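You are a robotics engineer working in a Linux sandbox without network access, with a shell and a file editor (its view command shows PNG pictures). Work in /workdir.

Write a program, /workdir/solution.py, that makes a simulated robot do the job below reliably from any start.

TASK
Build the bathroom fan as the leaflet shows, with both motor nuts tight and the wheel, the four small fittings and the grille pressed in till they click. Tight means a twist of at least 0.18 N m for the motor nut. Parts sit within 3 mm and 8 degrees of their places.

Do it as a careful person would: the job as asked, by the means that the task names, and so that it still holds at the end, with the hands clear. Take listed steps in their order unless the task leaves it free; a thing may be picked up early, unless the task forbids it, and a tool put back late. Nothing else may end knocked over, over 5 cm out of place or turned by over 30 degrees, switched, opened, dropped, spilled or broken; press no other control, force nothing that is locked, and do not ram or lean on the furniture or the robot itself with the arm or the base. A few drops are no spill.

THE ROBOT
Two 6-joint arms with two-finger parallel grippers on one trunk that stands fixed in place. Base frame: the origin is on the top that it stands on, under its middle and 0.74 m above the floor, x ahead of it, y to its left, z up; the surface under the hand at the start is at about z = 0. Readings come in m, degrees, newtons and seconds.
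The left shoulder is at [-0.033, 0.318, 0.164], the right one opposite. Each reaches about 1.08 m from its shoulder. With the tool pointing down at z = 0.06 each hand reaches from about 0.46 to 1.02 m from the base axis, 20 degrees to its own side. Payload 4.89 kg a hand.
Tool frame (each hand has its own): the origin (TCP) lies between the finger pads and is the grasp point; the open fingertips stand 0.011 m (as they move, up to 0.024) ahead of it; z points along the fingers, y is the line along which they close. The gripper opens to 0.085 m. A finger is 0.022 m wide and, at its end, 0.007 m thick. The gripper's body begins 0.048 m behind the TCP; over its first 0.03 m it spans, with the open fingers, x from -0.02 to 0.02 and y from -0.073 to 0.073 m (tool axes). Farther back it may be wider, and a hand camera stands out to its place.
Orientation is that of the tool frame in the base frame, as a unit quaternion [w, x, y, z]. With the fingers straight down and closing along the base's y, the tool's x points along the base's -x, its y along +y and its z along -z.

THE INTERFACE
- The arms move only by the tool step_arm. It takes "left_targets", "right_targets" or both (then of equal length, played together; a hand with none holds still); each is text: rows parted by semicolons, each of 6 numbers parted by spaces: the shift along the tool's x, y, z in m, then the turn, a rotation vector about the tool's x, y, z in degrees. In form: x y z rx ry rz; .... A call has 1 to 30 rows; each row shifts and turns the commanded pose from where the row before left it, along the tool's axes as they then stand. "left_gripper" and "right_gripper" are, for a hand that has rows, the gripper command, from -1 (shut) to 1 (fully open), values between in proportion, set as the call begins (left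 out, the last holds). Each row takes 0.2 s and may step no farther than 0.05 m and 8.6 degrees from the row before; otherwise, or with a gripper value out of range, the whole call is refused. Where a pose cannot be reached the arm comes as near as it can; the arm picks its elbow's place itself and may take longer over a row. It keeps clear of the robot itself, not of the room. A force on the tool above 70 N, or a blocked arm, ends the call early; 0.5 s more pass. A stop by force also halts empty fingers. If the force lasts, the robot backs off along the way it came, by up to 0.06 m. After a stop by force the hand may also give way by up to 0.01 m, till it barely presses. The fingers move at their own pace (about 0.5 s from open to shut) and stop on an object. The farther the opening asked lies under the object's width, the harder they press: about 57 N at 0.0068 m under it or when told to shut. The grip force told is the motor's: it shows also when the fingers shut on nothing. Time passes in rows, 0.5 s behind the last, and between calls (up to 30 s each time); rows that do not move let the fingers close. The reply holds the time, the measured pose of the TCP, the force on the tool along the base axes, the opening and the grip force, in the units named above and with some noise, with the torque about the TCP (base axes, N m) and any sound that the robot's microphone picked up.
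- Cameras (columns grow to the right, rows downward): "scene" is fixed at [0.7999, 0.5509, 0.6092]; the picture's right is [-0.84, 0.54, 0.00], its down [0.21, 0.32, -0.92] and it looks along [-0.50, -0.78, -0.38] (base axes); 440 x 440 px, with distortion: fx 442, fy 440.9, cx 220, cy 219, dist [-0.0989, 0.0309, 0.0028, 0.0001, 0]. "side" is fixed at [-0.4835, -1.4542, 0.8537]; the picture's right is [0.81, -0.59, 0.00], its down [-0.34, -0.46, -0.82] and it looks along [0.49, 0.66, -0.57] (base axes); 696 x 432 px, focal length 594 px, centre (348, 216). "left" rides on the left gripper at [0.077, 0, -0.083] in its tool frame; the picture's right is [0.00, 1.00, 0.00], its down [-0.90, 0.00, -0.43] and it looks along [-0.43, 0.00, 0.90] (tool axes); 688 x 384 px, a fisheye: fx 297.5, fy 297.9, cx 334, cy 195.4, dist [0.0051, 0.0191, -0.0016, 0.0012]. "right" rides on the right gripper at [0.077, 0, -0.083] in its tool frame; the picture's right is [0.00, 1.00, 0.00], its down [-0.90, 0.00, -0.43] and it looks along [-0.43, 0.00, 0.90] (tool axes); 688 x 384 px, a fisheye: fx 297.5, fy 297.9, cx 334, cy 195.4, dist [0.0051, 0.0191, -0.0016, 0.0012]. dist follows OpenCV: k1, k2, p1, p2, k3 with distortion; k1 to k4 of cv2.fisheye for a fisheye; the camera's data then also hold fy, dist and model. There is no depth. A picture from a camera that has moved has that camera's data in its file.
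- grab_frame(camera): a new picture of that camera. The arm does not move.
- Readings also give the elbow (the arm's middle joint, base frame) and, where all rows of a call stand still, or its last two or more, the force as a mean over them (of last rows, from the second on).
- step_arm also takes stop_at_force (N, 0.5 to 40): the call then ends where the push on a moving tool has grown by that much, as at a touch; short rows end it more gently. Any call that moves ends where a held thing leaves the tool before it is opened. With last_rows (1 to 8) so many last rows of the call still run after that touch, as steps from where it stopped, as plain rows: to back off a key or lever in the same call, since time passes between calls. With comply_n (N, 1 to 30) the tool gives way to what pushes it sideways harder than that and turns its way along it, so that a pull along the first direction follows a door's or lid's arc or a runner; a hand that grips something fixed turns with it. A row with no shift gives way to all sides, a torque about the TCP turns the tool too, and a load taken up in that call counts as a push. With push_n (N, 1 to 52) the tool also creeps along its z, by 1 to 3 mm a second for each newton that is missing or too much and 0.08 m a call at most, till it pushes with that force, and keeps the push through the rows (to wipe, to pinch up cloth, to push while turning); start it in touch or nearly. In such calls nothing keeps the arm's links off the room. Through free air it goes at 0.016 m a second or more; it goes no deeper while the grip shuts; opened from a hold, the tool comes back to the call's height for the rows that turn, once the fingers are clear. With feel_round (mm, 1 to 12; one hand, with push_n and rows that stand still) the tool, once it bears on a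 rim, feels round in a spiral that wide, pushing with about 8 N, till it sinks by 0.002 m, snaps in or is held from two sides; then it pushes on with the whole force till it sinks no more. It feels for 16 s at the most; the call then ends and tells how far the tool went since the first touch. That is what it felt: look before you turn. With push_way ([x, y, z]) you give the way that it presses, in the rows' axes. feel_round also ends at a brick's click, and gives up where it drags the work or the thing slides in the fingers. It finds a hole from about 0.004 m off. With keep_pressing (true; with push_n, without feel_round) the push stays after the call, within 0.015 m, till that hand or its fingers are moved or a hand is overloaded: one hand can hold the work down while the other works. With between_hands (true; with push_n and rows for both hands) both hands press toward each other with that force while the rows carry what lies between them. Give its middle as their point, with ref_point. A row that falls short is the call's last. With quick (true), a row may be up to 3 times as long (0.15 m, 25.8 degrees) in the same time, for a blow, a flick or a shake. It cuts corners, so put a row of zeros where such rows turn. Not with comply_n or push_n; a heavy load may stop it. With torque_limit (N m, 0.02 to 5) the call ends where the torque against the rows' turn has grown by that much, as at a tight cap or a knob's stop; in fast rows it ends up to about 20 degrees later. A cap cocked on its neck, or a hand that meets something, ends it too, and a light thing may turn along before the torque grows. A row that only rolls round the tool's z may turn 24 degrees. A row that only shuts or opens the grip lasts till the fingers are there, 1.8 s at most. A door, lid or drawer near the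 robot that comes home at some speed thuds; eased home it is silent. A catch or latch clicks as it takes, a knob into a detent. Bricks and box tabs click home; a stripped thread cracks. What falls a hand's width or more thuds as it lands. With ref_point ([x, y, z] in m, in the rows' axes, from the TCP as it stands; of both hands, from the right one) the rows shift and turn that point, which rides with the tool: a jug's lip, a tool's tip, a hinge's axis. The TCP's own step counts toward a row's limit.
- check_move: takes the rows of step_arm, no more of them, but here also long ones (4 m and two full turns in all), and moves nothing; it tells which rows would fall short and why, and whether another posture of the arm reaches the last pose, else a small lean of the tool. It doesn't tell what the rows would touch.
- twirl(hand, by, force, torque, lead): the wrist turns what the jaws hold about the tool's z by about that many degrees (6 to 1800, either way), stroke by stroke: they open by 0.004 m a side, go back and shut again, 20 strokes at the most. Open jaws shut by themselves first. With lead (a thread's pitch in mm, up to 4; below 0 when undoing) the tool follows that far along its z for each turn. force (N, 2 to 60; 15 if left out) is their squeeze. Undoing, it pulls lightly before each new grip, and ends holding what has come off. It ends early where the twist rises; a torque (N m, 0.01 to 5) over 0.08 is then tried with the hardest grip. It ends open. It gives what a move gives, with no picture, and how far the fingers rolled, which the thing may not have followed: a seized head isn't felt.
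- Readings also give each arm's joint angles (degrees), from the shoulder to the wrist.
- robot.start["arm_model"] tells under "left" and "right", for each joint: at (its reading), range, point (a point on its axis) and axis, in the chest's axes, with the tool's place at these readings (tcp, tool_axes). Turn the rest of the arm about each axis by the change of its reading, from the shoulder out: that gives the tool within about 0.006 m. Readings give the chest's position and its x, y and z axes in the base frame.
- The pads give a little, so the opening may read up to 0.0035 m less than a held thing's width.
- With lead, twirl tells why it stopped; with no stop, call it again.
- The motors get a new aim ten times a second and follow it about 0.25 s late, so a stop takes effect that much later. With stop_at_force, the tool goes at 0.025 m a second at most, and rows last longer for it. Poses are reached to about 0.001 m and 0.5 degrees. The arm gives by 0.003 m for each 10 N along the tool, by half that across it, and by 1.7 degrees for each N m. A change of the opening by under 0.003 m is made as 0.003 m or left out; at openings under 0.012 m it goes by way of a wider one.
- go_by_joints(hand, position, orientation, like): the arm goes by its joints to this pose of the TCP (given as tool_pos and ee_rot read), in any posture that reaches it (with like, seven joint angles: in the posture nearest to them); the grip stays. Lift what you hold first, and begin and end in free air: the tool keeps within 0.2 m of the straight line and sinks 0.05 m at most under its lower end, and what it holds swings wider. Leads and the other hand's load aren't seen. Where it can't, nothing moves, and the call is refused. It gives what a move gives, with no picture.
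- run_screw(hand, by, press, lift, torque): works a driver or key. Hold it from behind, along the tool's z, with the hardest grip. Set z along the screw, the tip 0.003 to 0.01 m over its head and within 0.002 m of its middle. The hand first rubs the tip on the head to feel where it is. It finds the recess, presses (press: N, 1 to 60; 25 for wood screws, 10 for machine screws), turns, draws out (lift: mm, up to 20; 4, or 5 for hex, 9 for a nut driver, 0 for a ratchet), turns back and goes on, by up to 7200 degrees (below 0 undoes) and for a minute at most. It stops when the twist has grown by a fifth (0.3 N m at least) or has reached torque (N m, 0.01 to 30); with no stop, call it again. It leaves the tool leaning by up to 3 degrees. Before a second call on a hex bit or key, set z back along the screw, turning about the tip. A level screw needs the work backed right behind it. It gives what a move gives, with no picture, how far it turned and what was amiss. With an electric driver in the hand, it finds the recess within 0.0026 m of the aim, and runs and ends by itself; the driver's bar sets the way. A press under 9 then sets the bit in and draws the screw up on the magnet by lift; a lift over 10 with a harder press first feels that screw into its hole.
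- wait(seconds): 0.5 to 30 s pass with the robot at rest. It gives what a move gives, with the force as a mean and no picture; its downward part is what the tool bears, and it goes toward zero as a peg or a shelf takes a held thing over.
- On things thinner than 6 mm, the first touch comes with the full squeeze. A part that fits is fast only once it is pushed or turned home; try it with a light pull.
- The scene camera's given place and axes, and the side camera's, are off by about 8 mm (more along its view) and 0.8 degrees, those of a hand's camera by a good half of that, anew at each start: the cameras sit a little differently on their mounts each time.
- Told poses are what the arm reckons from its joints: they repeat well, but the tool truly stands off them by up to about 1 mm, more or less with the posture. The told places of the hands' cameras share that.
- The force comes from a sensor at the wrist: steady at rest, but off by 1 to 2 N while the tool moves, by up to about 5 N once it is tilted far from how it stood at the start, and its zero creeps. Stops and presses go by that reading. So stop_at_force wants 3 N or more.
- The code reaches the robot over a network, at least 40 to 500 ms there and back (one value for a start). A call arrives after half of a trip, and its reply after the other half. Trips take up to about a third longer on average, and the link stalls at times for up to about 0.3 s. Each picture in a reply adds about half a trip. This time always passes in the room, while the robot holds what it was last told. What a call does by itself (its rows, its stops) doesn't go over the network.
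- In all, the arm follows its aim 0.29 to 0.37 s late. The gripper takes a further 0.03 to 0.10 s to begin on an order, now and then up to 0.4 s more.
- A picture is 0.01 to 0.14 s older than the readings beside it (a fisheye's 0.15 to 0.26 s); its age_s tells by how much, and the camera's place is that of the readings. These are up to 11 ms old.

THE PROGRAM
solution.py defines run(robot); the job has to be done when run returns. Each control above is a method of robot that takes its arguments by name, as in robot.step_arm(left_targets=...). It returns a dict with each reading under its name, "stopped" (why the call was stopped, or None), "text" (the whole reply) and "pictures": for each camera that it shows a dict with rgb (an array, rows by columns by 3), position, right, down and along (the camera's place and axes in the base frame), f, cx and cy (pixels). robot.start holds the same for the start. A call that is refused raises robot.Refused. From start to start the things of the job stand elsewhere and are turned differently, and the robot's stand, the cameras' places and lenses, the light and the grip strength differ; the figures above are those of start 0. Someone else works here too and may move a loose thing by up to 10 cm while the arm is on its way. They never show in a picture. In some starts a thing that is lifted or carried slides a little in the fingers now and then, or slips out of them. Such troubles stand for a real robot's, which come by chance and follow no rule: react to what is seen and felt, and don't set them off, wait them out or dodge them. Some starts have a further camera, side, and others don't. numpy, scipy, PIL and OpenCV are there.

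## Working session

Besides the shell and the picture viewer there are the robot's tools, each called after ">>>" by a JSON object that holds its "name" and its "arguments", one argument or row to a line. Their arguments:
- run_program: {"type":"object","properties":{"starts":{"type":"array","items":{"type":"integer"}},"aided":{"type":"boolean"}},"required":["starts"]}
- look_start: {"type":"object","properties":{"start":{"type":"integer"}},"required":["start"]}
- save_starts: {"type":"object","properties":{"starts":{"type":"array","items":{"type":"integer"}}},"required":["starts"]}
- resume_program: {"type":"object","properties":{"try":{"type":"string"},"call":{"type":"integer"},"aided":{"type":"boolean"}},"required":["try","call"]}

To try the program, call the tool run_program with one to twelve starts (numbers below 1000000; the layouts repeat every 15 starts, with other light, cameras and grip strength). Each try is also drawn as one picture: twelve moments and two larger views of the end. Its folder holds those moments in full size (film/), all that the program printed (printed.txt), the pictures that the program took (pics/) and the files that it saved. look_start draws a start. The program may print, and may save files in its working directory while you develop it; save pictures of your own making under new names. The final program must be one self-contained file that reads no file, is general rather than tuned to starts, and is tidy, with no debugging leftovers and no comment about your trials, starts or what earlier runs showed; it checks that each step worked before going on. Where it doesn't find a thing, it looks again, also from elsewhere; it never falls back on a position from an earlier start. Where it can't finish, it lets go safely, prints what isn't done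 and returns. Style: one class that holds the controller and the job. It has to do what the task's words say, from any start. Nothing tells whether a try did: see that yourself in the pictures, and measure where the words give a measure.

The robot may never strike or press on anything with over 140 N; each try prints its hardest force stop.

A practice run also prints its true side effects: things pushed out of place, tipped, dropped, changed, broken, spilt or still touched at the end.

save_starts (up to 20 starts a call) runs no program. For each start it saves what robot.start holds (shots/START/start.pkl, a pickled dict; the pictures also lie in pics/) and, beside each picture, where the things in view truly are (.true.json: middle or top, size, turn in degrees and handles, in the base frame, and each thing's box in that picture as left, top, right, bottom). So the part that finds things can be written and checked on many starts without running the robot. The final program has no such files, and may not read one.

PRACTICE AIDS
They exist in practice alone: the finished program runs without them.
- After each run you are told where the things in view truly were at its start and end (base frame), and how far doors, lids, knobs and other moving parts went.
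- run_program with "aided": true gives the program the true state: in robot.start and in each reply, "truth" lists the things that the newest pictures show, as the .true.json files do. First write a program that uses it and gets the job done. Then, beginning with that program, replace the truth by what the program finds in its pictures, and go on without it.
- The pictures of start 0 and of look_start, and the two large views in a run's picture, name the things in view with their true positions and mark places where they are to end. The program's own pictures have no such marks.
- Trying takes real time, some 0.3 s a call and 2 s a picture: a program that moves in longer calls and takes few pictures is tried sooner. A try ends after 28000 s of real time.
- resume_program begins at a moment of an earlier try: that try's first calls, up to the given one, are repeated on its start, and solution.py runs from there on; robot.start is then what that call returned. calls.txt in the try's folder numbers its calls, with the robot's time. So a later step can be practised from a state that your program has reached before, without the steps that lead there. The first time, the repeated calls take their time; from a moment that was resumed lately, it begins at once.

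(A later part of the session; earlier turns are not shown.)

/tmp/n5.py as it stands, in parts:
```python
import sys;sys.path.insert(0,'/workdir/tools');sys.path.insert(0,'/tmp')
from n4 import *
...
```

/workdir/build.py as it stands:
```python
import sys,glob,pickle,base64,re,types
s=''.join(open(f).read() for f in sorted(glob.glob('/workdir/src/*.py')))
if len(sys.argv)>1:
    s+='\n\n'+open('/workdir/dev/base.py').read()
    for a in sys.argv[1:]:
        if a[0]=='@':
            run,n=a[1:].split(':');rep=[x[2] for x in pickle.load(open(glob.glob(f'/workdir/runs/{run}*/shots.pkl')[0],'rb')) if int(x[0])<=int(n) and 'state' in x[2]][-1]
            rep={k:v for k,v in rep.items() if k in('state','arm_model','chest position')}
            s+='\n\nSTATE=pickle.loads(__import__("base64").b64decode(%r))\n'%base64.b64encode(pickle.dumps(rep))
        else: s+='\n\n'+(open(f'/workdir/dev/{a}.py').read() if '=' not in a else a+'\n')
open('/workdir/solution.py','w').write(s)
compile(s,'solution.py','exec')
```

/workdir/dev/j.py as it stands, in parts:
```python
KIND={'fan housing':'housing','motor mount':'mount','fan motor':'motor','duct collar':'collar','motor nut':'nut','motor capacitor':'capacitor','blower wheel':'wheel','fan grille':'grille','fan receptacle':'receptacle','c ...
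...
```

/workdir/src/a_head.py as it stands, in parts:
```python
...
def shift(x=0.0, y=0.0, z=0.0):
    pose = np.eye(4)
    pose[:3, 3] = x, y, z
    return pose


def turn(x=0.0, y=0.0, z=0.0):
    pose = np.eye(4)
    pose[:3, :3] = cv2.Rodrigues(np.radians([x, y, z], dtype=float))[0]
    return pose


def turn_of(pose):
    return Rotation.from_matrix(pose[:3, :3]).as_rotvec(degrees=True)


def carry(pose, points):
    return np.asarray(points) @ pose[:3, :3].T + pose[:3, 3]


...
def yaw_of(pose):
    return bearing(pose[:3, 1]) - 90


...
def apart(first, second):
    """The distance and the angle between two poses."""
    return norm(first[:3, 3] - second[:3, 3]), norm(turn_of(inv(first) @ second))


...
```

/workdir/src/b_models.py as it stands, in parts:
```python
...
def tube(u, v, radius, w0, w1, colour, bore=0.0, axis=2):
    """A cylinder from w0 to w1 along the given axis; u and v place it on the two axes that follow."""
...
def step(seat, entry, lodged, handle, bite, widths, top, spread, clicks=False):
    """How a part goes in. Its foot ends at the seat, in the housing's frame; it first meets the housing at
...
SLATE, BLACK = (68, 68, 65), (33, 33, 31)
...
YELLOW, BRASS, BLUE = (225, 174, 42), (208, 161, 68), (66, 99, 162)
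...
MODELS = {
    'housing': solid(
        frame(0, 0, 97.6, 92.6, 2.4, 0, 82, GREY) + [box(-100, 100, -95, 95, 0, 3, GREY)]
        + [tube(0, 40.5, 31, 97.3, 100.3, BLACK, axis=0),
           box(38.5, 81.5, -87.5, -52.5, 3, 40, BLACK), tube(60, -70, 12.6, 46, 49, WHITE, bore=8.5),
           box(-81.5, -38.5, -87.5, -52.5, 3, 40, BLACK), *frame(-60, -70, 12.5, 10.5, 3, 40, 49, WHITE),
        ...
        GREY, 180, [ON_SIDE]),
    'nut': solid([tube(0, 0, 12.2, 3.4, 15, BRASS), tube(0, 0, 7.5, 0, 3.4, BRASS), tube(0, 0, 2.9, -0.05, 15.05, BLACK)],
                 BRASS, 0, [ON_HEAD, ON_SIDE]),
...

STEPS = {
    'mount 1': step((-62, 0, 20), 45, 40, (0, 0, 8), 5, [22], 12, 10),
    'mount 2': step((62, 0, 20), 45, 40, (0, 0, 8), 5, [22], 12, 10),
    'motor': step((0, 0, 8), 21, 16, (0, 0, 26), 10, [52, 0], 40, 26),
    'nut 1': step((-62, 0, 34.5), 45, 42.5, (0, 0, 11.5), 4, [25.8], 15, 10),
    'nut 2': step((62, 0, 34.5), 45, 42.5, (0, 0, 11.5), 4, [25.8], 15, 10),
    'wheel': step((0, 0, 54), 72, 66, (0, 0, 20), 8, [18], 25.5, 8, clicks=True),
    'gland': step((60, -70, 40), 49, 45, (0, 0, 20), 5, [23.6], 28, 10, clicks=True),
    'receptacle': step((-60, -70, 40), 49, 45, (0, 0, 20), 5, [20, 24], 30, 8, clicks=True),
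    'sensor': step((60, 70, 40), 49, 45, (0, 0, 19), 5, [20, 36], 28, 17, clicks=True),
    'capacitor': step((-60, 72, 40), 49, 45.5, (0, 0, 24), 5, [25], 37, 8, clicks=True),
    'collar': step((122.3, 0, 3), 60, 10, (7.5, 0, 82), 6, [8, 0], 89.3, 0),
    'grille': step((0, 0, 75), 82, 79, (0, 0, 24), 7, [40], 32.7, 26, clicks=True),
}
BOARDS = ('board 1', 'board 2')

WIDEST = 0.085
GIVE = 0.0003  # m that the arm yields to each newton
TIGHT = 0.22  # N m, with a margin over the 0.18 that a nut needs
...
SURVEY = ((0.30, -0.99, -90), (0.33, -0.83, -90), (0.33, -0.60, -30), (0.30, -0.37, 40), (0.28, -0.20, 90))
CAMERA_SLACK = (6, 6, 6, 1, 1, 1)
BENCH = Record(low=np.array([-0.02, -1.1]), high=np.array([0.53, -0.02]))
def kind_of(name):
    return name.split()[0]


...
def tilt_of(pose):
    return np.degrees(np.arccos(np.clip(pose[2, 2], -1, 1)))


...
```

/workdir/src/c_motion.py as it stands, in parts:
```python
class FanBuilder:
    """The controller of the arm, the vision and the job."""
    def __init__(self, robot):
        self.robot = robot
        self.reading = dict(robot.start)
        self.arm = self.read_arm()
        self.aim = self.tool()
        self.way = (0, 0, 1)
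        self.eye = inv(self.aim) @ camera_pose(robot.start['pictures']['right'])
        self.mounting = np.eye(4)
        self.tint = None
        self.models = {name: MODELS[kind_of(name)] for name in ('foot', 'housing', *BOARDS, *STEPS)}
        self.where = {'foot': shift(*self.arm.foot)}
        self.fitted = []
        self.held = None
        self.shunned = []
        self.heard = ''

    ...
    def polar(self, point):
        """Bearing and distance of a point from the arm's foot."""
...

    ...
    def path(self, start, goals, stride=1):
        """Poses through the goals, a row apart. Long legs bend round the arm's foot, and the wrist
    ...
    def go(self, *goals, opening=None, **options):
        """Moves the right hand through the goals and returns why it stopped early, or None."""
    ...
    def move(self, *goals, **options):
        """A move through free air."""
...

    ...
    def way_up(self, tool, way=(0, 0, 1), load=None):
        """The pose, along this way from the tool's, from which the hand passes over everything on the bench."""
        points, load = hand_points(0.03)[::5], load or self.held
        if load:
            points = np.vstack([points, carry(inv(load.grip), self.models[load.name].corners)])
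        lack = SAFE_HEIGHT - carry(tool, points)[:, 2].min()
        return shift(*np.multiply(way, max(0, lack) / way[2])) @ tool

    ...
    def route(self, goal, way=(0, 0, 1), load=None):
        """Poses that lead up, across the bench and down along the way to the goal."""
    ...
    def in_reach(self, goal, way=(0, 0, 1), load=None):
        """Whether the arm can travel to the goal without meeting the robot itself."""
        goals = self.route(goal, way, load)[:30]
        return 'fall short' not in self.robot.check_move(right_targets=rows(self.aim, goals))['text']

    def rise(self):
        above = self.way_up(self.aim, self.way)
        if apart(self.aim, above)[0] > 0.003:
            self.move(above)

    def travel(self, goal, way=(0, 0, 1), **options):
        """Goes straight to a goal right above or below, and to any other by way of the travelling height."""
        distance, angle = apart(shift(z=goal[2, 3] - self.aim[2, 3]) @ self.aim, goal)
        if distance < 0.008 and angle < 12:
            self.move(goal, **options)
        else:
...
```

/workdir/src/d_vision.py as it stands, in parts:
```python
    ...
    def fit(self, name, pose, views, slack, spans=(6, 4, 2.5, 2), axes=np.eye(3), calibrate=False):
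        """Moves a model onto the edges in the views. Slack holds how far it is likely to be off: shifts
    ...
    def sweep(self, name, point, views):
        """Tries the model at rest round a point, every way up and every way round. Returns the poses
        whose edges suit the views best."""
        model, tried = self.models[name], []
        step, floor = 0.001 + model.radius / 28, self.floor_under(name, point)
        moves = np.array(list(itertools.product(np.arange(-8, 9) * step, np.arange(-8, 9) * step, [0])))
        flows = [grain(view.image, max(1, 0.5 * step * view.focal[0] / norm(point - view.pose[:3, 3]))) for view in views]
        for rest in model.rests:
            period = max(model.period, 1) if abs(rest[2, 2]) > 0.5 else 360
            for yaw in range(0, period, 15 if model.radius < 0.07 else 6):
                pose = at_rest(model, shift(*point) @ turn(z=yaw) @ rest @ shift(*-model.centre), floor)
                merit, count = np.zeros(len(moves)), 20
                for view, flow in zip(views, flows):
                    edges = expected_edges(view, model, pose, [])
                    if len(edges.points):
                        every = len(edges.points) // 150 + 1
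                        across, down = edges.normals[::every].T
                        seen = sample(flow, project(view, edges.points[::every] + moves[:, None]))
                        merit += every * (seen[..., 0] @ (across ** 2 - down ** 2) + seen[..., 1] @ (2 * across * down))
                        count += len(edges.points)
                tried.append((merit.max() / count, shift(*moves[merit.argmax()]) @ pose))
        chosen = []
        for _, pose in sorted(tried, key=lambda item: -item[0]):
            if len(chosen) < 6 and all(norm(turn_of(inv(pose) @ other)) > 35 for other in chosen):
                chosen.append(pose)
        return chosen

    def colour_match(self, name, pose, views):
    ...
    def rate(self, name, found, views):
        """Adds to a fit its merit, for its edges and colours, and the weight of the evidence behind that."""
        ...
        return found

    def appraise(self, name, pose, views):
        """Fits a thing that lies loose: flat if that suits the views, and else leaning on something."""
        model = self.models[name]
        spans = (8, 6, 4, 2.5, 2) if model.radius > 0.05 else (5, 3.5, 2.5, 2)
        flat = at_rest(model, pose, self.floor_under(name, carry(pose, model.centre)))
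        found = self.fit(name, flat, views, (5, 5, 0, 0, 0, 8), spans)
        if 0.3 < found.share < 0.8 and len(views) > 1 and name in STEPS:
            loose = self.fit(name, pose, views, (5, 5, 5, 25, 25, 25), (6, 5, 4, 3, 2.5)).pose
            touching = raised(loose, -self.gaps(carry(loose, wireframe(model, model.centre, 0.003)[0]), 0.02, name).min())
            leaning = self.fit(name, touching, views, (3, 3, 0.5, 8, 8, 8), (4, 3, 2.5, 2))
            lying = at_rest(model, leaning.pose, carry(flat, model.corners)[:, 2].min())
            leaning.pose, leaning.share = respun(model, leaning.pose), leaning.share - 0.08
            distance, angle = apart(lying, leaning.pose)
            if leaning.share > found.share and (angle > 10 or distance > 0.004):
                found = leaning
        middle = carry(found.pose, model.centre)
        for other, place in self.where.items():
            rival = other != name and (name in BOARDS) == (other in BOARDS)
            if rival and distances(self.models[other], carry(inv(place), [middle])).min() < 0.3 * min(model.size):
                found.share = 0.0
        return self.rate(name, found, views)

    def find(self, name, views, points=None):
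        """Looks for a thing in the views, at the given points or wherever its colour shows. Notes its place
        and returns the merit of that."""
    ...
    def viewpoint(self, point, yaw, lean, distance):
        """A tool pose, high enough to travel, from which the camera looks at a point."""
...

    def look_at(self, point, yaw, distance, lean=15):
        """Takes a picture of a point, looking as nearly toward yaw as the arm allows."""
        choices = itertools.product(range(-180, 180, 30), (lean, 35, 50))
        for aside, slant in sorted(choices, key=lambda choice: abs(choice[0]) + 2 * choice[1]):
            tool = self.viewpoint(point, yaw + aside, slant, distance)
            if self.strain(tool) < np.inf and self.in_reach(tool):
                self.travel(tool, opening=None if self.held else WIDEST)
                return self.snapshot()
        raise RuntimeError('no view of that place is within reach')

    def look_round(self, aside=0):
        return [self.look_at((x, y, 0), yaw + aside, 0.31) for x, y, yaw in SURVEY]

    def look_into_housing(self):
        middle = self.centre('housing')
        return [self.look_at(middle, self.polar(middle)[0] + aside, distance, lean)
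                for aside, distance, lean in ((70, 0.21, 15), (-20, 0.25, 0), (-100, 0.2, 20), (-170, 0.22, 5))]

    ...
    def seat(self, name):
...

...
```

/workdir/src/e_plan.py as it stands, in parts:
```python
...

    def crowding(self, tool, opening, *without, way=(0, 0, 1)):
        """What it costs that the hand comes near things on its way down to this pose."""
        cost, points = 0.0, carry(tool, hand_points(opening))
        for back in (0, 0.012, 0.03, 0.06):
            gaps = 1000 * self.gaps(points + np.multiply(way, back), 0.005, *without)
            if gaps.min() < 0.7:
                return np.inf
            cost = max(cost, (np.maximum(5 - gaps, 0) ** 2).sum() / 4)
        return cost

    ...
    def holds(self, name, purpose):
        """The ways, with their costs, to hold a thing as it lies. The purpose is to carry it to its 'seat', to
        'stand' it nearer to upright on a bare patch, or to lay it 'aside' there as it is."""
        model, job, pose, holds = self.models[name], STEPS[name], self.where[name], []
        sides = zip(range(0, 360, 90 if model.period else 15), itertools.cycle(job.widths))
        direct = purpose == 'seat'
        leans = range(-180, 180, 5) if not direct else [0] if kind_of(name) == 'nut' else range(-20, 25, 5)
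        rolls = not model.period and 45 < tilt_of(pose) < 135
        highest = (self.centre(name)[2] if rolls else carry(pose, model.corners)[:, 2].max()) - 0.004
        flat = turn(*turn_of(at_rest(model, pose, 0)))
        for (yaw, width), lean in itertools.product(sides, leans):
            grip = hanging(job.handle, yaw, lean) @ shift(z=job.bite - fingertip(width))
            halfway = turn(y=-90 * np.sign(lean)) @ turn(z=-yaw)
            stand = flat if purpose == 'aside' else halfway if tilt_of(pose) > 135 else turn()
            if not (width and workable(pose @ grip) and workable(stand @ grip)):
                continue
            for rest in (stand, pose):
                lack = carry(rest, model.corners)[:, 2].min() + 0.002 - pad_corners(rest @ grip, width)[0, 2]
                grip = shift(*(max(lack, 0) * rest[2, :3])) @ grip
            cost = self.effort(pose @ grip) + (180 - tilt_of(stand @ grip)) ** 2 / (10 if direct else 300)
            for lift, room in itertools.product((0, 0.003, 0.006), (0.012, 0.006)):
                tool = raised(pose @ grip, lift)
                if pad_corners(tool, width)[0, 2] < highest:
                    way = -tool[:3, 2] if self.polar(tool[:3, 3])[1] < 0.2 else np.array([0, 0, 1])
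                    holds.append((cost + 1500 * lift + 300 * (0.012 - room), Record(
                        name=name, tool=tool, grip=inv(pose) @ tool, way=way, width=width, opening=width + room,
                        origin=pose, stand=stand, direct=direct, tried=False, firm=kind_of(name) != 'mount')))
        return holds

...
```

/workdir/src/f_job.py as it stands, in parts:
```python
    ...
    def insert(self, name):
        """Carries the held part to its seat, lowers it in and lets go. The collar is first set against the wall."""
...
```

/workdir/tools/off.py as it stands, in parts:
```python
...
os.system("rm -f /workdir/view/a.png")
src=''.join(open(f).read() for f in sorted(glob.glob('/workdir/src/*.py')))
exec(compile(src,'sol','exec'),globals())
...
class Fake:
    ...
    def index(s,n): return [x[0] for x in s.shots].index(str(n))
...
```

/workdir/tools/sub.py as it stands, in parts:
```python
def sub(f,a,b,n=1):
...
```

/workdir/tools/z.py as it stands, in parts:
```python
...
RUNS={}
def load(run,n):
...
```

```bash
cd /workdir && cp -r src src_022 && cat tools/sub.py && cat > /tmp/e1.py <<'EOF'
import sys; sys.path.insert(0,'/workdir/tools')
from sub import *
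B,C,D,E,F=['/workdir/src/'+n for n in ('b_models.py','c_motion.py','d_vision.py','e_plan.py','f_job.py')]
sub(B,"tube(0, 0, 7.5, 0, 3.4, BRASS), tube(0, 0, 2.9, -0.05, 15.05, BLACK)]","tube(0, 0, 7.9, 0, 3.4, BRASS), tube(0, 0, 3.3, -0.05, 15.05, BLACK)]")
s=open(B).read()
i,j=s.index("STEPS = {"),s.index("BOARDS = (")
s=s[:i]+'''STEPS = {
    'mount 1': step((-62, 0, 20), 45, 40, (0, 0, 7), 5, [22], 12, 10),
    'mount 2': step((62, 0, 20), 45, 40, (0, 0, 7), 5, [22], 12, 10),
    'motor': step((0, 0, 8), 21, 16, (0, 0, 23), 11, [52, 0], 40, 26),
    'nut 1': step((-62, 0, 34.5), 45, 42.5, (0, 0, 9.5), 6.5, [25.8], 15, 10),
    'nut 2': step((62, 0, 34.5), 45, 42.5, (0, 0, 9.5), 6.5, [25.8], 15, 10),
    'wheel': step((0, 0, 54), 72, 66, (0, 0, 17), 10, [18], 25.5, 8, clicks=True),
    'gland': step((60, -70, 40), 49, 45, (0, 0, 19), 7, [23.6], 28, 10, clicks=True),
    'receptacle': step((-60, -70, 40), 49, 45, (0, 0, 19), 7, [20, 24], 30, 8, clicks=True),
    'sensor': step((60, 70, 40), 49, 45, (0, 0, 19), 7, [20, 36], 28, 17, clicks=True),
    'capacitor': step((-60, 72, 40), 49, 45.5, (0, 0, 22), 8, [25], 37, 8, clicks=True),
    'collar': step((122.3, 0, 3), 60, 10, (7.5, 0, 81), 8, [8, 0], 89.3, 0),
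    'grille': step((0, 0, 75), 82, 79, (0, 0, 24), 8, [40], 32.7, 26, clicks=True),
}
'''+s[j:]
open(B,'w').write(s)

sub(C,'''        goals = self.route(goal, way, load)[:30]
''','''        goals = self.route(goal, way, load)[:29] + [shift(*np.multiply(way, 0.015)) @ self.way_up(goal, way, load)]
''')
sub(C,'''    def rise(self):
        above = self.way_up(self.aim, self.way)
        if apart(self.aim, above)[0] > 0.003:
            self.move(above)
''','''    def rise(self):
        """Lifts the hand to the travelling height, the way it came down or else straight up."""
        for way in (self.way, UP):
            above = self.way_up(self.aim, way)
            if apart(self.aim, above)[0] > 0.003:
                self.go(above)
        self.way = UP
        if apart(self.aim, self.way_up(self.aim))[0] > 0.015:
            raise RuntimeError('the hand does not come up')
''')
for f in (C,E):
    s=open(f).read().replace('way=(0, 0, 1)','way=UP').replace('self.way = (0, 0, 1)','self.way = UP').replace('np.array([0, 0, 1])','UP')
    s=s.replace('np.multiply(way, 0.015)','way * 0.015').replace('np.multiply(way, max(0, lack) / way[2])','way * max(0, lack) / way[2]').replace('np.multiply(way, back)','way * back')
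    open(f,'w').write(s)
sub(B,"WIDEST = 0.085\n","UP = np.array([0.0, 0.0, 1.0])\nWIDEST = 0.085\n")

sub(D,'''        for rest in model.rests:
            period''','''        for number, rest in enumerate(model.rests):
            period''')
sub(D,'''                tried.append((merit.max() / count, shift(*moves[merit.argmax()]) @ pose))
        chosen = []
        for _, pose in sorted(tried, key=lambda item: -item[0]):
            if len(chosen) < 6 and all(norm(turn_of(inv(pose) @ other)) > 35 for other in chosen):
                chosen.append(pose)
        return chosen
''','''                tried.append((merit.max() / count, number, shift(*moves[merit.argmax()]) @ pose))
        chosen, rests = [], set()
        for _, number, pose in sorted(tried, key=lambda item: -item[0]):
            if number not in rests or len(chosen) < 5 and all(apart(pose, other)[1] > 35 for other in chosen):
                chosen.append(pose)
                rests.add(number)
        return chosen
''')
sub(D,'''Returns the poses
        whose edges suit the views best."""''','''Returns the poses
        whose edges suit the views best, with at least one for each way up."""''')
sub(D,'''                found.share = 0.0
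        return self.rate(name, found, views)
''','''                found.share = 0.0
        if any(self.models[twin] is model and norm(self.seat(twin)[:2, 3] - middle[:2]) < 0.012 for twin in self.fitted):
            found.share = 0.0
        return self.rate(name, found, views)
''')
sub(D,'''    def look_at(self, point, yaw, distance, lean=15):
        """Takes a picture of a point, looking as nearly toward yaw as the arm allows."""
        choices = itertools.product(range(-180, 180, 30), (lean, 35, 50))
        for aside, slant in sorted(choices, key=lambda choice: abs(choice[0]) + 2 * choice[1]):
            tool = self.viewpoint(point, yaw + aside, slant, distance)
''','''    def look_at(self, point, yaw, distance, leans=SLANTING):
        """Takes a picture of a point, as nearly toward yaw and at the first of the leans as the arm allows."""
        choices = itertools.product(range(-180, 180, 30), leans)
        for aside, lean in sorted(choices, key=lambda choice: abs(choice[0]) + 40 * leans.index(choice[1])):
            tool = self.viewpoint(point, yaw + aside, lean, distance)
''')
sub(D,"self.look_at((x, y, 0), yaw + aside, 0.31)","self.look_at((x, y, 0), yaw + aside, 0.31, (15, 35, 50))")
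sub(D,"self.polar(middle)[0] + aside, distance, lean)\n","self.polar(middle)[0] + aside, distance, (lean, 35, 50))\n")
sub(B,"CAMERA_SLACK =","SLANTING = (-10, 50, 35)  # leans at which the camera sees a thing's side as well as its top\nCAMERA_SLACK =")
EOF
python3 /tmp/e1.py; cat /tmp/n5.py; cat tools/z.py | head -30
```

```text
def sub(f,a,b,n=1):
    f='/workdir/'+f;t=open(f).read();assert a in t,(f,a);open(f,'w').write(t.replace(a,b) if n==0 else t.replace(a,b,n))
def between(f,a,b,new):
    f='/workdir/'+f;t=open(f).read();i=t.index(a);j=t.index(b,i) if b else len(t);open(f,'w').write(t[:i]+new+t[j:])
import sys;sys.path.insert(0,'/workdir/tools');sys.path.insert(0,'/tmp')
from n4 import *
I=[]
for run,tilt,sel in (('022_start14',180,slice(0,60,5)),('022_start0',0,slice(0,6)),('022_start4',0,slice(0,6)),('022_start9',90,slice(0,0))):
    r,b=RUNS.get(run) or RUNS.setdefault(run,setup(run))
    for n,p,rep in r.shots:
        h=rep.get('state',{}).get('held')
        for t in rep.get('truth',[]):
            d=np.subtract(t['centre'],p['position'])
            if t['name']=='motor nut' and abs(t.get('tilt',0)-tilt)<5 and t['centre'][2]<.02 and norm(d)<.19 and np.dot(unit(d),p['along'])>.8 and -d[2]/norm(d)<.95:
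                if sum(i[3]==run for i in I)<(14 if tilt else 5):
                    b,v,_=load(run,n);I.append((v,np.array(t['centre']),tilt,run))
print(len(I))
b.where={}
def make(r,hb,rb,rh,rc,H): return solid([tube(0,0,r,hb,H,BRASS),tube(0,0,rb,0,hb,BRASS),tube(0,0,rh,-.05,H+.05,BLACK)],BRASS,0,[ON_HEAD,ON_SIDE])
def score(p,flip=False):
    m=b.models['nut 1']=make(**p);o=[]
    for v,c,tilt,_ in I:
        f=b.fit('nut 1',at_rest(m,shift(*c)@turn(tilt+180*flip)@shift(*-m.centre),.006*(c[2]>.011)),[v],(3,3,0,0,0,0),(4,2.5,2));o.append((f.share,f.count,tilt))
    return np.array(o)
p=dict(r=12.2,hb=3.4,rb=7.5,rh=2.9,rc=0,H=15);best=score(p)[:,0].mean();print(best)
for st in (.4,.2):
  for k in ('r','hb','rb','rh','H'):
    for s in (st,-st):
        while True:
            q={**p,k:p[k]+s};sc=score(q)[:,0].mean()
            if sc<=best+.002: break
            p,best=q,sc
print(p,best);a,f=score(p),score(p,True)
for x,y in zip(a,f): print('tilt %d right %.2f n%d w%.0f | wrong %.2f n%d w%.0f'%(x[2],x[0],x[1],x[1]*(x[0]-.5),y[0],y[1],y[1]*(y[0]-.5)))
"""close-ups: python3 tools/z.py KIND half size cols RUN:shot ... (or RUN for the nearest ones)"""
import sys;sys.path.insert(0,'/workdir/tools')
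from t_zoom import *
RUNS={}
def load(run,n):
    if run not in RUNS: RUNS[run]=setup(run)
    r,b=RUNS[run];k=r.index(n);st=r.shots[k][2].get('state')
    last=[s[2]['state'] for s in r.shots if 'state' in s[2]][-1]
    b.mounting=last['mounting'];b.tint=last['tint'];b.held=None;b.where=dict(st['where']);b.models['housing']=MODELS['housing']
    for name in st['fitted']:
        b.models['housing']=solid(b.models['housing'].parts+[moved(p,STEPS[name].seat[:3,3]) for p in b.models[name].parts],GREY,360)
    return b,view(b,k),r.shots[k][2]
def near(run,kind,dmax=.2):
    if run not in RUNS: RUNS[run]=setup(run)
    r,b=RUNS[run];out=[]
    for n,p,rep in r.shots:
        for t in rep.get('truth',[]):
            d=norm(np.subtract(t['centre'],p['position']))
            if KIND.get(t['name'])==kind and d<dmax: out.append((n,d,t))
    return out
def label(im,s): cv2.putText(im,s,(3,12),0,.42,(0,0,0),3);cv2.putText(im,s,(3,12),0,.42,(255,255,255),1);return im
def sheet(ims,cols):
    ims=ims+[ims[0]*0]*(-len(ims)%cols);return np.vstack([np.hstack(ims[i:i+cols]) for i in range(0,len(ims),cols)])
if __name__=='__main__':
    kind,half,size,cols=sys.argv[1],float(sys.argv[2])/1000,int(sys.argv[3]),int(sys.argv[4]);ims=[]
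    for a in sys.argv[5:]:
        run,_,ns=a.partition(':')
        c=near(run,kind,.5 if ns else .17)
        if ns: c=[min([x for x in c if x[0]==n],key=lambda x:x[1]) for n in ns.split(",") if any(x[0]==n for x in c)]
        else: print(run,[(n,round(float(d),2)) for n,d,t in c]);continueTraceback (most recent call last):
  File "/tmp/e1.py", line 4, in <module>
    sub(B,"tube(0, 0, 7.5, 0, 3.4, BRASS), tube(0, 0, 2.9, -0.05, 15.05, BLACK)]","tube(0, 0, 7.9, 0, 3.4, BRASS), tube(0, 0, 3.3, -0.05, 15.05, BLACK)]")
    ~~~^^^^^^^^^^^^^^^^^^^^^^^^^^^^^^^^^^^^^^^^^^^^^^^^^^^^^^^^^^^^^^^^^^^^^^^^^^^^^^^^^^^^^^^^^^^^^^^^^^^^^^^^^^^^^^^^^^^^^^^^^^^^^^^^^^^^^^^^^^^^^^^^^^^
  File "/workdir/tools/sub.py", line 2, in sub
    f='/workdir/'+f;t=open(f).read();assert a in t,(f,a);open(f,'w').write(t.replace(a,b) if n==0 else t.replace(a,b,n))
                      ~~~~^^^
FileNotFoundError: [Errno 2] No such file or directory: '/workdir//workdir/src/b_models.py'
```

```bash
cd /workdir && sed -i "s#\['/workdir/src/'+n#['src/'+n#" /tmp/e1.py && python3 /tmp/e1.py; python3 build.py j; cat tools/t_zoom.py | head -30; cat tools/off.py | head -40; cat /tmp/n4.py | head -20
```

```text
import sys;sys.path.insert(0,'/workdir/tools')
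from off import *
def crop(v,p,half,size=300):
    """perspective close-up centred on p, half = half width in m"""
    o=v.pose[:3,3];z=unit(p-o);x=unit(np.cross(v.pose[:3,1],z));y=np.cross(z,x)
    g=(np.mgrid[0:size,0:size][::-1].transpose(1,2,0)+.5)/size*2-1
    px=project(v,p+half*(g[...,:1]*x+g[...,1:]*y)).astype(np.float32)
    im=np.clip(255*(np.maximum(cv2.remap(v.image,px[...,0],px[...,1],cv2.INTER_CUBIC),0)/255)**.7,0,255).astype(np.uint8)
    def to(P):
        d=P-o;d=d/(d@z)[:,None]*norm(p-o);return (np.c_[d@x,d@y]/half+1)/2*size-.5
    return im,to
def crop_over(b,v,name,pose,p=None,half=.03,size=300,both=True):
    m=b.models[name];im,to=crop(v,carry(pose,m.centre) if p is None else p,half,size);raw=im.copy()
    e=expected_edges(v,m,pose,b.scene(name))
    if len(e.points):
        o,w=match_edges(v,e,2)
        for u,oo,ww in zip(to(e.points),o,w): cv2.circle(im,tuple((u*8).round().astype(int).tolist()),10,(0,255,0) if abs(oo)<1.1 and ww>.15 else (255,0,255),-1,cv2.LINE_AA,3)
    return np.hstack([raw,im]) if both else im
if __name__=='__main__':
    rowsl=[]
    for s,k in ((4,5),(6,7),(2,8)):
        r,b=setup(f'016_start{s}');b.mounting,P=pickle.load(open(f'view/cal_{s}.pkl','rb'));v=view(b,k)
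        rowsl.append(np.hstack([crop_over(b,v,'housing',P,carry(P,np.array(p)/1000),.035,300,False) for p in ((60,-70,35),(-60,-70,35),(60,70,35),(-60,70,35),(62,0,30))]))
    show(np.vstack(rowsl))
"""offline harness: replays stored pictures through the program's vision"""
import sys,glob,pickle,time,numpy as np,cv2
import os
os.system("rm -f /workdir/view/a.png")
src=''.join(open(f).read() for f in sorted(glob.glob('/workdir/src/*.py')))
exec(compile(src,'sol','exec'),globals())
time=Record(sleep=lambda s:0,time=time.time)
def f3(v,k=1000,n=1): return '['+' '.join('%.*f'%(n,x*k) for x in np.ravel(v))+']'
class Fake:
    def __init__(s,run):
        s.shots=[x for x in pickle.load(open(glob.glob(f'/workdir/runs/{run}*/shots.pkl')[0],'rb'))]
        s.start={**s.shots[0][2],'pictures':{'right':s.shots[0][1]}}; s.k=0
    def grab_frame(s,camera):
        n,p,r=s.shots[s.k]; return {**r,'pictures':{'right':p}}
    def index(s,n): return [x[0] for x in s.shots].index(str(n))
def setup(run):
    r=Fake(run);return r,FanBuilder(r)
def view(b,k):
    b.robot.k=k;return b.snapshot()
KIND={'fan housing':'housing','motor mount':'mount','fan motor':'motor','duct collar':'collar','motor nut':'nut','motor capacitor':'capacitor','blower wheel':'wheel','fan grille':'grille','fan receptacle':'receptacle','cable gland':'gland','humidity sensor':'sensor','fan parts board':'board','fan grille board':'board'}
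def truths(r,ks=None):
    out=[]
    for k,(n,p,rep) in enumerate(r.shots):
        if ks is not None and k not in ks: continue
        for t in rep.get('truth',[]):
            if t['name'] in KIND and not any(o['name']==t['name'] and norm(np.subtract(o['centre'],t['centre']))<.008 for o in out): out.append({**t,'kind':KIND[t['name']]})
    return out
def tpose(t):
    m=MODELS[t['kind']];return shift(*t['centre'])@turn(z=t['yaw'])@shift(*-m.centre)
def overlay(b,v,names=None,z=2,mask=True):
    im=cv2.resize(np.clip(255*(v.image/255)**.8,0,255).astype(np.uint8),None,fx=z,fy=z,interpolation=cv2.INTER_CUBIC)
    if mask: im[cv2.morphologyEx(cv2.resize(v.clear,None,fx=z,fy=z,interpolation=0),cv2.MORPH_GRADIENT,np.ones((2,2)))>0]=(0,255,255)
    for n in names or b.where:
        e=expected_edges(v,b.models[n],b.where[n],b.scene(n))
        if len(e.points)==0: continue
        o,w=match_edges(v,e,2)
        for u,oo,ww in zip(e.pixels,o,w): cv2.circle(im,tuple((((u+.5)*z-.5)*8).round().astype(int).tolist()),8,(0,255,0) if abs(oo)<1.1 and ww>.15 else (255,0,255),-1,cv2.LINE_AA,3)
    return im
def show(im,n='a'): cv2.imwrite(f'/workdir/view/{n}.png',np.ascontiguousarray(im[:,:,::-1]))
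import sys;sys.path.insert(0,'/workdir/tools')
from z import *
def nuts(run,tilt,dmax=.2):
    if run not in RUNS: RUNS[run]=setup(run)
    r,b=RUNS[run];out=[]
    for n,p,rep in r.shots:
        for t in rep.get('truth',[]):
            if t['name']=='motor nut' and abs(t.get('tilt',0)-tilt)<5 and t['centre'][2]<.02:
                d=np.subtract(t['centre'],p['position']);ob=np.degrees(np.arccos(-d[2]/norm(d)))
                if norm(d)<dmax and np.dot(unit(d),p['along'])>.85: out.append((n,norm(d),ob,t))
    return out
if __name__=='__main__':
    ims=[];m=MODELS['nut']
    for run,sel in (('022_start1',slice(0,5)),('022_start14',slice(0,12,4))):
        for n,d,ob,t in nuts(run,180)[sel]:
            b,v,rep=load(run,n);c=np.array(t['centre']);b.where.pop('nut 1',0);b.where.pop('nut 2',0);col=[label(crop(v,c,.022,190)[0],'%s d%.0f ob%.0f'%(n,d*1000,ob))]
            for R in (turn(),turn(180)):
                f=b.appraise('nut 1',shift(*c)@R@shift(*-m.centre),[v]);col.append(label(crop_over(b,v,'nut 1',f.pose,c,.022,190,False),'sh%.2f m%.2f n%d'%(f.share,f.merit,f.count)))
            ims.append(np.vstack(col))
    show(np.hstack(ims))
```

```bash
cd /workdir && cat > /tmp/n6.py <<'EOF'
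import sys;sys.path.insert(0,'/workdir/tools')
from z import *
import glob,re
for d in sorted(glob.glob('/workdir/runs/022_*')):
    run=d.split('/')[-1]
    class F(Fake):
        def __init__(s,run):
            s.shots=pickle.load(open(d+'/shots.pkl','rb'));s.start={**s.shots[0][2],'pictures':{'right':s.shots[0][1]}}; s.k=0
    r=F(run);RUNS[run]=(r,FanBuilder(r))
    for n,p,rep in r.shots:
        h=rep.get('state',{}).get('held')
        if not h or rep['right_tool_pos'][2]>.06 or len(MODELS[kind_of(h['name'])].rests)<3 or h['name']=='collar': continue
        b,v,_=load(run,n);name=h['name'];m=b.models[name];b.where.pop(name,0)
        pose=v.tool@inv(h['grip']);c=carry(pose,m.centre)
        T=[t for t in rep['truth'] if KIND.get(t['name'])==kind_of(name) and norm(c-t['centre'])<.01]
        if not T: continue
        axes=turn(z=yaw_of(v.tool))[:3,:3];o=[]
        for P in (pose,pose@shift(*m.centre)@turn(180)@shift(*-m.centre)):
            f=b.rate(name,b.fit(name,P,[v],(3,.6,.5,.5,.5,.5),(12,8,5,3,2),axes),[v]);o.append('sh %.2f n %3d w %4.0f'%(f.share,f.count,f.weight))
        print(run,n,name,'lean %.0f'%(180-tilt_of(v.tool)),'believed %.0f true %s'%(tilt_of(pose),T[0].get('tilt',0)),*o,sep=' | ')
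    del RUNS[run]
EOF
OMP_NUM_THREADS=1 python3 /tmp/n6.py > /tmp/n6.out; grep nut /tmp/n6.out; grep -v nut /tmp/n6.out | head -20
```

```text
022_start0 | 141 | nut 1 | lean 0 | believed 0 true 0 | sh 0.75 n 113 w   28 | sh 0.43 n 169 w  -21
022_start0 | 205 | nut 2 | lean 20 | believed 0 true 1 | sh 0.73 n 112 w   23 | sh 0.46 n 155 w  -18
022_start0 | 222 | nut 2 | lean 0 | believed 0 true 0 | sh 0.80 n 114 w   33 | sh 0.40 n 170 w  -27
022_start1 | 138 | nut 1 | lean 25 | believed 0 true 0 | sh 0.79 n 100 w    4 | sh 0.49 n 135 w  -33
022_start1 | 155 | nut 1 | lean 0 | believed 0 true 0 | sh 0.78 n 111 w   33 | sh 0.54 n 168 w    1
022_start1 | 199 | nut 1 | lean 0 | believed 0 true 180 | sh 0.65 n 113 w   15 | sh 0.75 n 168 w   33
022_start1 | 264 | nut 2 | lean 20 | believed 0 true 0 | sh 0.84 n 105 w   33 | sh 0.61 n 150 w    6
022_start12 | 135 | nut 1 | lean 50 | believed 180 true 1 | sh 0.60 n 132 w   12 | sh 0.71 n  97 w   24
022_start13 | 123 | nut 1 | lean 15 | believed 0 true 0 | sh 0.74 n 106 w   23 | sh 0.42 n 153 w  -24
022_start13 | 140 | nut 1 | lean 0 | believed 0 true 0 | sh 0.85 n  92 w   29 | sh 0.48 n 146 w  -15
022_start13 | 206 | nut 2 | lean 0 | believed 0 true 0 | sh 0.62 n 105 w   11 | sh 0.40 n 156 w  -26
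022_start14 | 120 | nut 1 | lean 0 | believed 0 true 1 | sh 0.88 n 116 w   45 | sh 0.34 n 169 w  -35
022_start14 | 185 | nut 2 | lean 20 | believed 0 true 0 | sh 0.86 n 113 w   38 | sh 0.51 n 157 w   -9
022_start14 | 202 | nut 2 | lean 0 | believed 0 true 1 | sh 0.84 n 114 w   36 | sh 0.35 n 171 w  -37
022_start14 | 247 | nut 2 | lean 0 | believed 180 true 180 | sh 0.80 n 140 w   30 | sh 0.74 n  84 w   15
022_start14 | 365 | nut 2 | lean 0 | believed 180 true 180 | sh 0.83 n 172 w   43 | sh 0.39 n 114 w  -16
022_start14 | 483 | nut 2 | lean 0 | believed 180 true 180 | sh 0.84 n 173 w   43 | sh 0.44 n 115 w  -11
022_start14 | 601 | nut 2 | lean 0 | believed 180 true 180 | sh 0.82 n 173 w   43 | sh 0.37 n 115 w  -18
022_start14 | 719 | nut 2 | lean 0 | believed 180 true 180 | sh 0.84 n 168 w   45 | sh 0.42 n 111 w  -12
022_start14 | 865 | nut 2 | lean 0 | believed 180 true 180 | sh 0.83 n 172 w   43 | sh 0.39 n 115 w  -16
022_start14 | 944 | nut 2 | lean 0 | believed 180 true 180 | sh 0.85 n 172 w   47 | sh 0.43 n 115 w  -13
022_start14 | 1023 | nut 2 | lean 0 | believed 180 true 180 | sh 0.82 n 173 w   39 | sh 0.39 n 113 w  -19
022_start14 | 1141 | nut 2 | lean 0 | believed 180 true 180 | sh 0.81 n 173 w   39 | sh 0.39 n 113 w  -18
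022_start14 | 1220 | nut 2 | lean 0 | believed 180 true 180 | sh 0.84 n 174 w   48 | sh 0.34 n 115 w  -22
022_start14 | 1314 | nut 2 | lean 0 | believed 180 true 179 | sh 0.85 n 172 w   46 | sh 0.38 n 114 w  -17
022_start14 | 1432 | nut 2 | lean 0 | believed 180 true 179 | sh 0.81 n 172 w   39 | sh 0.36 n 114 w  -20
022_start14 | 1550 | nut 2 | lean 0 | believed 180 true 180 | sh 0.79 n 172 w   35 | sh 0.46 n 115 w   -9
022_start14 | 1668 | nut 2 | lean 0 | believed 180 true 179 | sh 0.80 n 167 w   37 | sh 0.43 n 110 w  -11
022_start14 | 1786 | nut 2 | lean 0 | believed 180 true 180 | sh 0.85 n 167 w   44 | sh 0.43 n 111 w  -12
022_start14 | 1880 | nut 2 | lean 0 | believed 180 true 180 | sh 0.79 n 172 w   36 | sh 0.41 n 115 w  -15
022_start14 | 1959 | nut 2 | lean 0 | believed 180 true 180 | sh 0.83 n 172 w   43 | sh 0.40 n 115 w  -15
022_start14 | 2039 | nut 2 | lean 0 | believed 180 true 179 | sh 0.82 n 172 w   40 | sh 0.35 n 116 w  -22
022_start14 | 2085 | nut 2 | lean 0 | believed 0 true 0 | sh 0.89 n 115 w   46 | sh 0.38 n 171 w  -27
022_start2 | 124 | nut 1 | lean 0 | believed 0 true 0 | sh 0.62 n 111 w   11 | sh 0.42 n 168 w  -25
022_start2 | 192 | nut 2 | lean 15 | believed 0 true 0 | sh 0.70 n 106 w   23 | sh 0.44 n 155 w  -14
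022_start2 | 209 | nut 2 | lean 0 | believed 0 true 0 | sh 0.66 n 105 w   15 | sh 0.37 n 159 w  -31
022_start3 | 116 | nut 1 | lean 20 | believed 0 true 0 | sh 0.81 n  97 w   30 | sh 0.48 n 136 w  -10
022_start3 | 133 | nut 1 | lean 0 | believed 0 true 0 | sh 0.79 n 101 w   29 | sh 0.31 n 150 w  -37
022_start3 | 198 | nut 2 | lean 30 | believed 0 true 0 | sh 0.90 n  73 w   29 | sh 0.85 n  75 w   22
022_start3 | 215 | nut 2 | lean 0 | believed 0 true 0 | sh 0.82 n 101 w   33 | sh 0.47 n 150 w  -11
022_start4 | 174 | nut 1 | lean 20 | believed 0 true 1 | sh 0.78 n 114 w   30 | sh 0.48 n 159 w  -14
022_start4 | 191 | nut 1 | lean 0 | believed 0 true 0 | sh 0.77 n 105 w   27 | sh 0.38 n 160 w  -30
022_start4 | 269 | nut 2 | lean 30 | believed 0 true 0 | sh 0.66 n  88 w   13 | sh 0.55 n 106 w   -2
022_start4 | 287 | nut 2 | lean 1 | believed 1 true 0 | sh 0.79 n 105 w   30 | sh 0.35 n 159 w  -33
022_start5 | 125 | nut 1 | lean 20 | believed 0 true 1 | sh 0.81 n 108 w   33 | sh 0.54 n 146 w   -2
022_start5 | 142 | nut 1 | lean 0 | believed 0 true 0 | sh 0.74 n 110 w   24 | sh 0.29 n 164 w  -48
022_start5 | 223 | nut 2 | lean 40 | believed 0 true 0 | sh 0.82 n  73 w   -9 | sh 0.72 n  75 w  -18
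022_start6 | 117 | nut 1 | lean 20 | believed 0 true 0 | sh 0.78 n 100 w   26 | sh 0.45 n 138 w  -16
022_start6 | 134 | nut 1 | lean 0 | believed 0 true 0 | sh 0.92 n 108 w   34 | sh 0.46 n 159 w  -24
022_start6 | 198 | nut 2 | lean 10 | believed 0 true 0 | sh 0.99 n 103 w   50 | sh 0.53 n 152 w   -3
022_start6 | 215 | nut 2 | lean 0 | believed 0 true 0 | sh 0.83 n 108 w   32 | sh 0.45 n 158 w  -20
022_start7 | 121 | nut 1 | lean 20 | believed 0 true 0 | sh 0.90 n 101 w   40 | sh 0.54 n 140 w   -2
022_start7 | 138 | nut 1 | lean 0 | believed 0 true 0 | sh 0.80 n 107 w   32 | sh 0.37 n 159 w  -29
022_start7 | 209 | nut 2 | lean 17 | believed 32 true 30 | sh 0.82 n  76 w    4 | sh 0.79 n  77 w   -3
022_start7 | 226 | nut 2 | lean 0 | believed 0 true 0 | sh 0.83 n 107 w   32 | sh 0.56 n 162 w   -3
022_start9 | 122 | nut 1 | lean 20 | believed 1 true 1 | sh 0.80 n 114 w   32 | sh 0.48 n 161 w  -15
022_start9 | 139 | nut 1 | lean 0 | believed 0 true 0 | sh 0.86 n 119 w   12 | sh 0.29 n 177 w  -77
022_start9 | 217 | nut 2 | lean 50 | believed 180 true 1 | sh 0.68 n 127 w   24 | sh 0.86 n  97 w   40
022_start0 | 317 | gland | lean 0 | believed 0 true 0 | sh 0.90 n 125 w   48 | sh 0.32 n 164 w  -42
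022_start0 | 345 | receptacle | lean 0 | believed 0 true 0 | sh 1.00 n 171 w   83 | sh 0.75 n 133 w   24
022_start0 | 373 | sensor | lean 0 | believed 0 true 0 | sh 0.98 n 427 w  209 | sh 0.60 n 182 w    9
022_start0 | 405 | capacitor | lean 40 | believed 90 true 90 | sh 1.00 n 141 w   70 | sh 1.00 n  61 w    2
022_start0 | 422 | capacitor | lean 0 | believed 0 true 0 | sh 0.95 n 182 w   86 | sh 0.74 n  95 w   17
022_start13 | 302 | gland | lean 0 | believed 0 true 0 | sh 0.80 n 120 w   34 | sh 0.32 n 144 w  -35
022_start13 | 333 | receptacle | lean 30 | believed 90 true 90 | sh 1.00 n 126 w   68 | sh 0.57 n  79 w    8
022_start13 | 350 | receptacle | lean 0 | believed 0 true 0 | sh 0.89 n 172 w   67 | sh 0.24 n 136 w  -44
022_start13 | 378 | sensor | lean 40 | believed 90 true 90 | sh 0.95 n 447 w  189 | sh 0.63 n 170 w    5
022_start13 | 395 | sensor | lean 0 | believed 0 true 0 | sh 0.95 n 413 w  194 | sh 0.55 n 185 w    1
022_start13 | 425 | capacitor | lean 0 | believed 0 true 0 | sh 0.83 n 151 w   48 | sh 0.59 n  91 w    1
022_start14 | 2176 | gland | lean 0 | believed 0 true 0 | sh 0.91 n 128 w   52 | sh 0.31 n 168 w  -42
022_start14 | 2206 | receptacle | lean 0 | believed 0 true 0 | sh 0.95 n 178 w   80 | sh 0.76 n 140 w   28
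022_start14 | 2235 | sensor | lean 30 | believed 90 true 90 | sh 0.98 n 450 w  240 | sh 0.64 n 177 w   32
022_start14 | 2252 | sensor | lean 0 | believed 0 true 0 | sh 1.00 n 413 w  217 | sh 0.74 n 219 w   45
022_start14 | 2280 | capacitor | lean 0 | believed 0 true 0 | sh 0.95 n 180 w   88 | sh 0.99 n  95 w   41
022_start2 | 305 | gland | lean 0 | believed 0 true 2 | sh 0.77 n 119 w   28 | sh 0.33 n 133 w  -32
022_start2 | 340 | receptacle | lean 50 | believed 90 true 90 | sh 0.44 n  94 w    1 | sh 0.48 n 126 w    6
022_start2 | 357 | receptacle | lean 0 | believed 0 true 0 | sh 0.91 n 166 w   39 | sh 0.47 n 126 w  -25
022_start2 | 385 | sensor | lean 0 | believed 0 true 0 | sh 0.99 n 421 w  209 | sh 0.67 n 184 w   21
```

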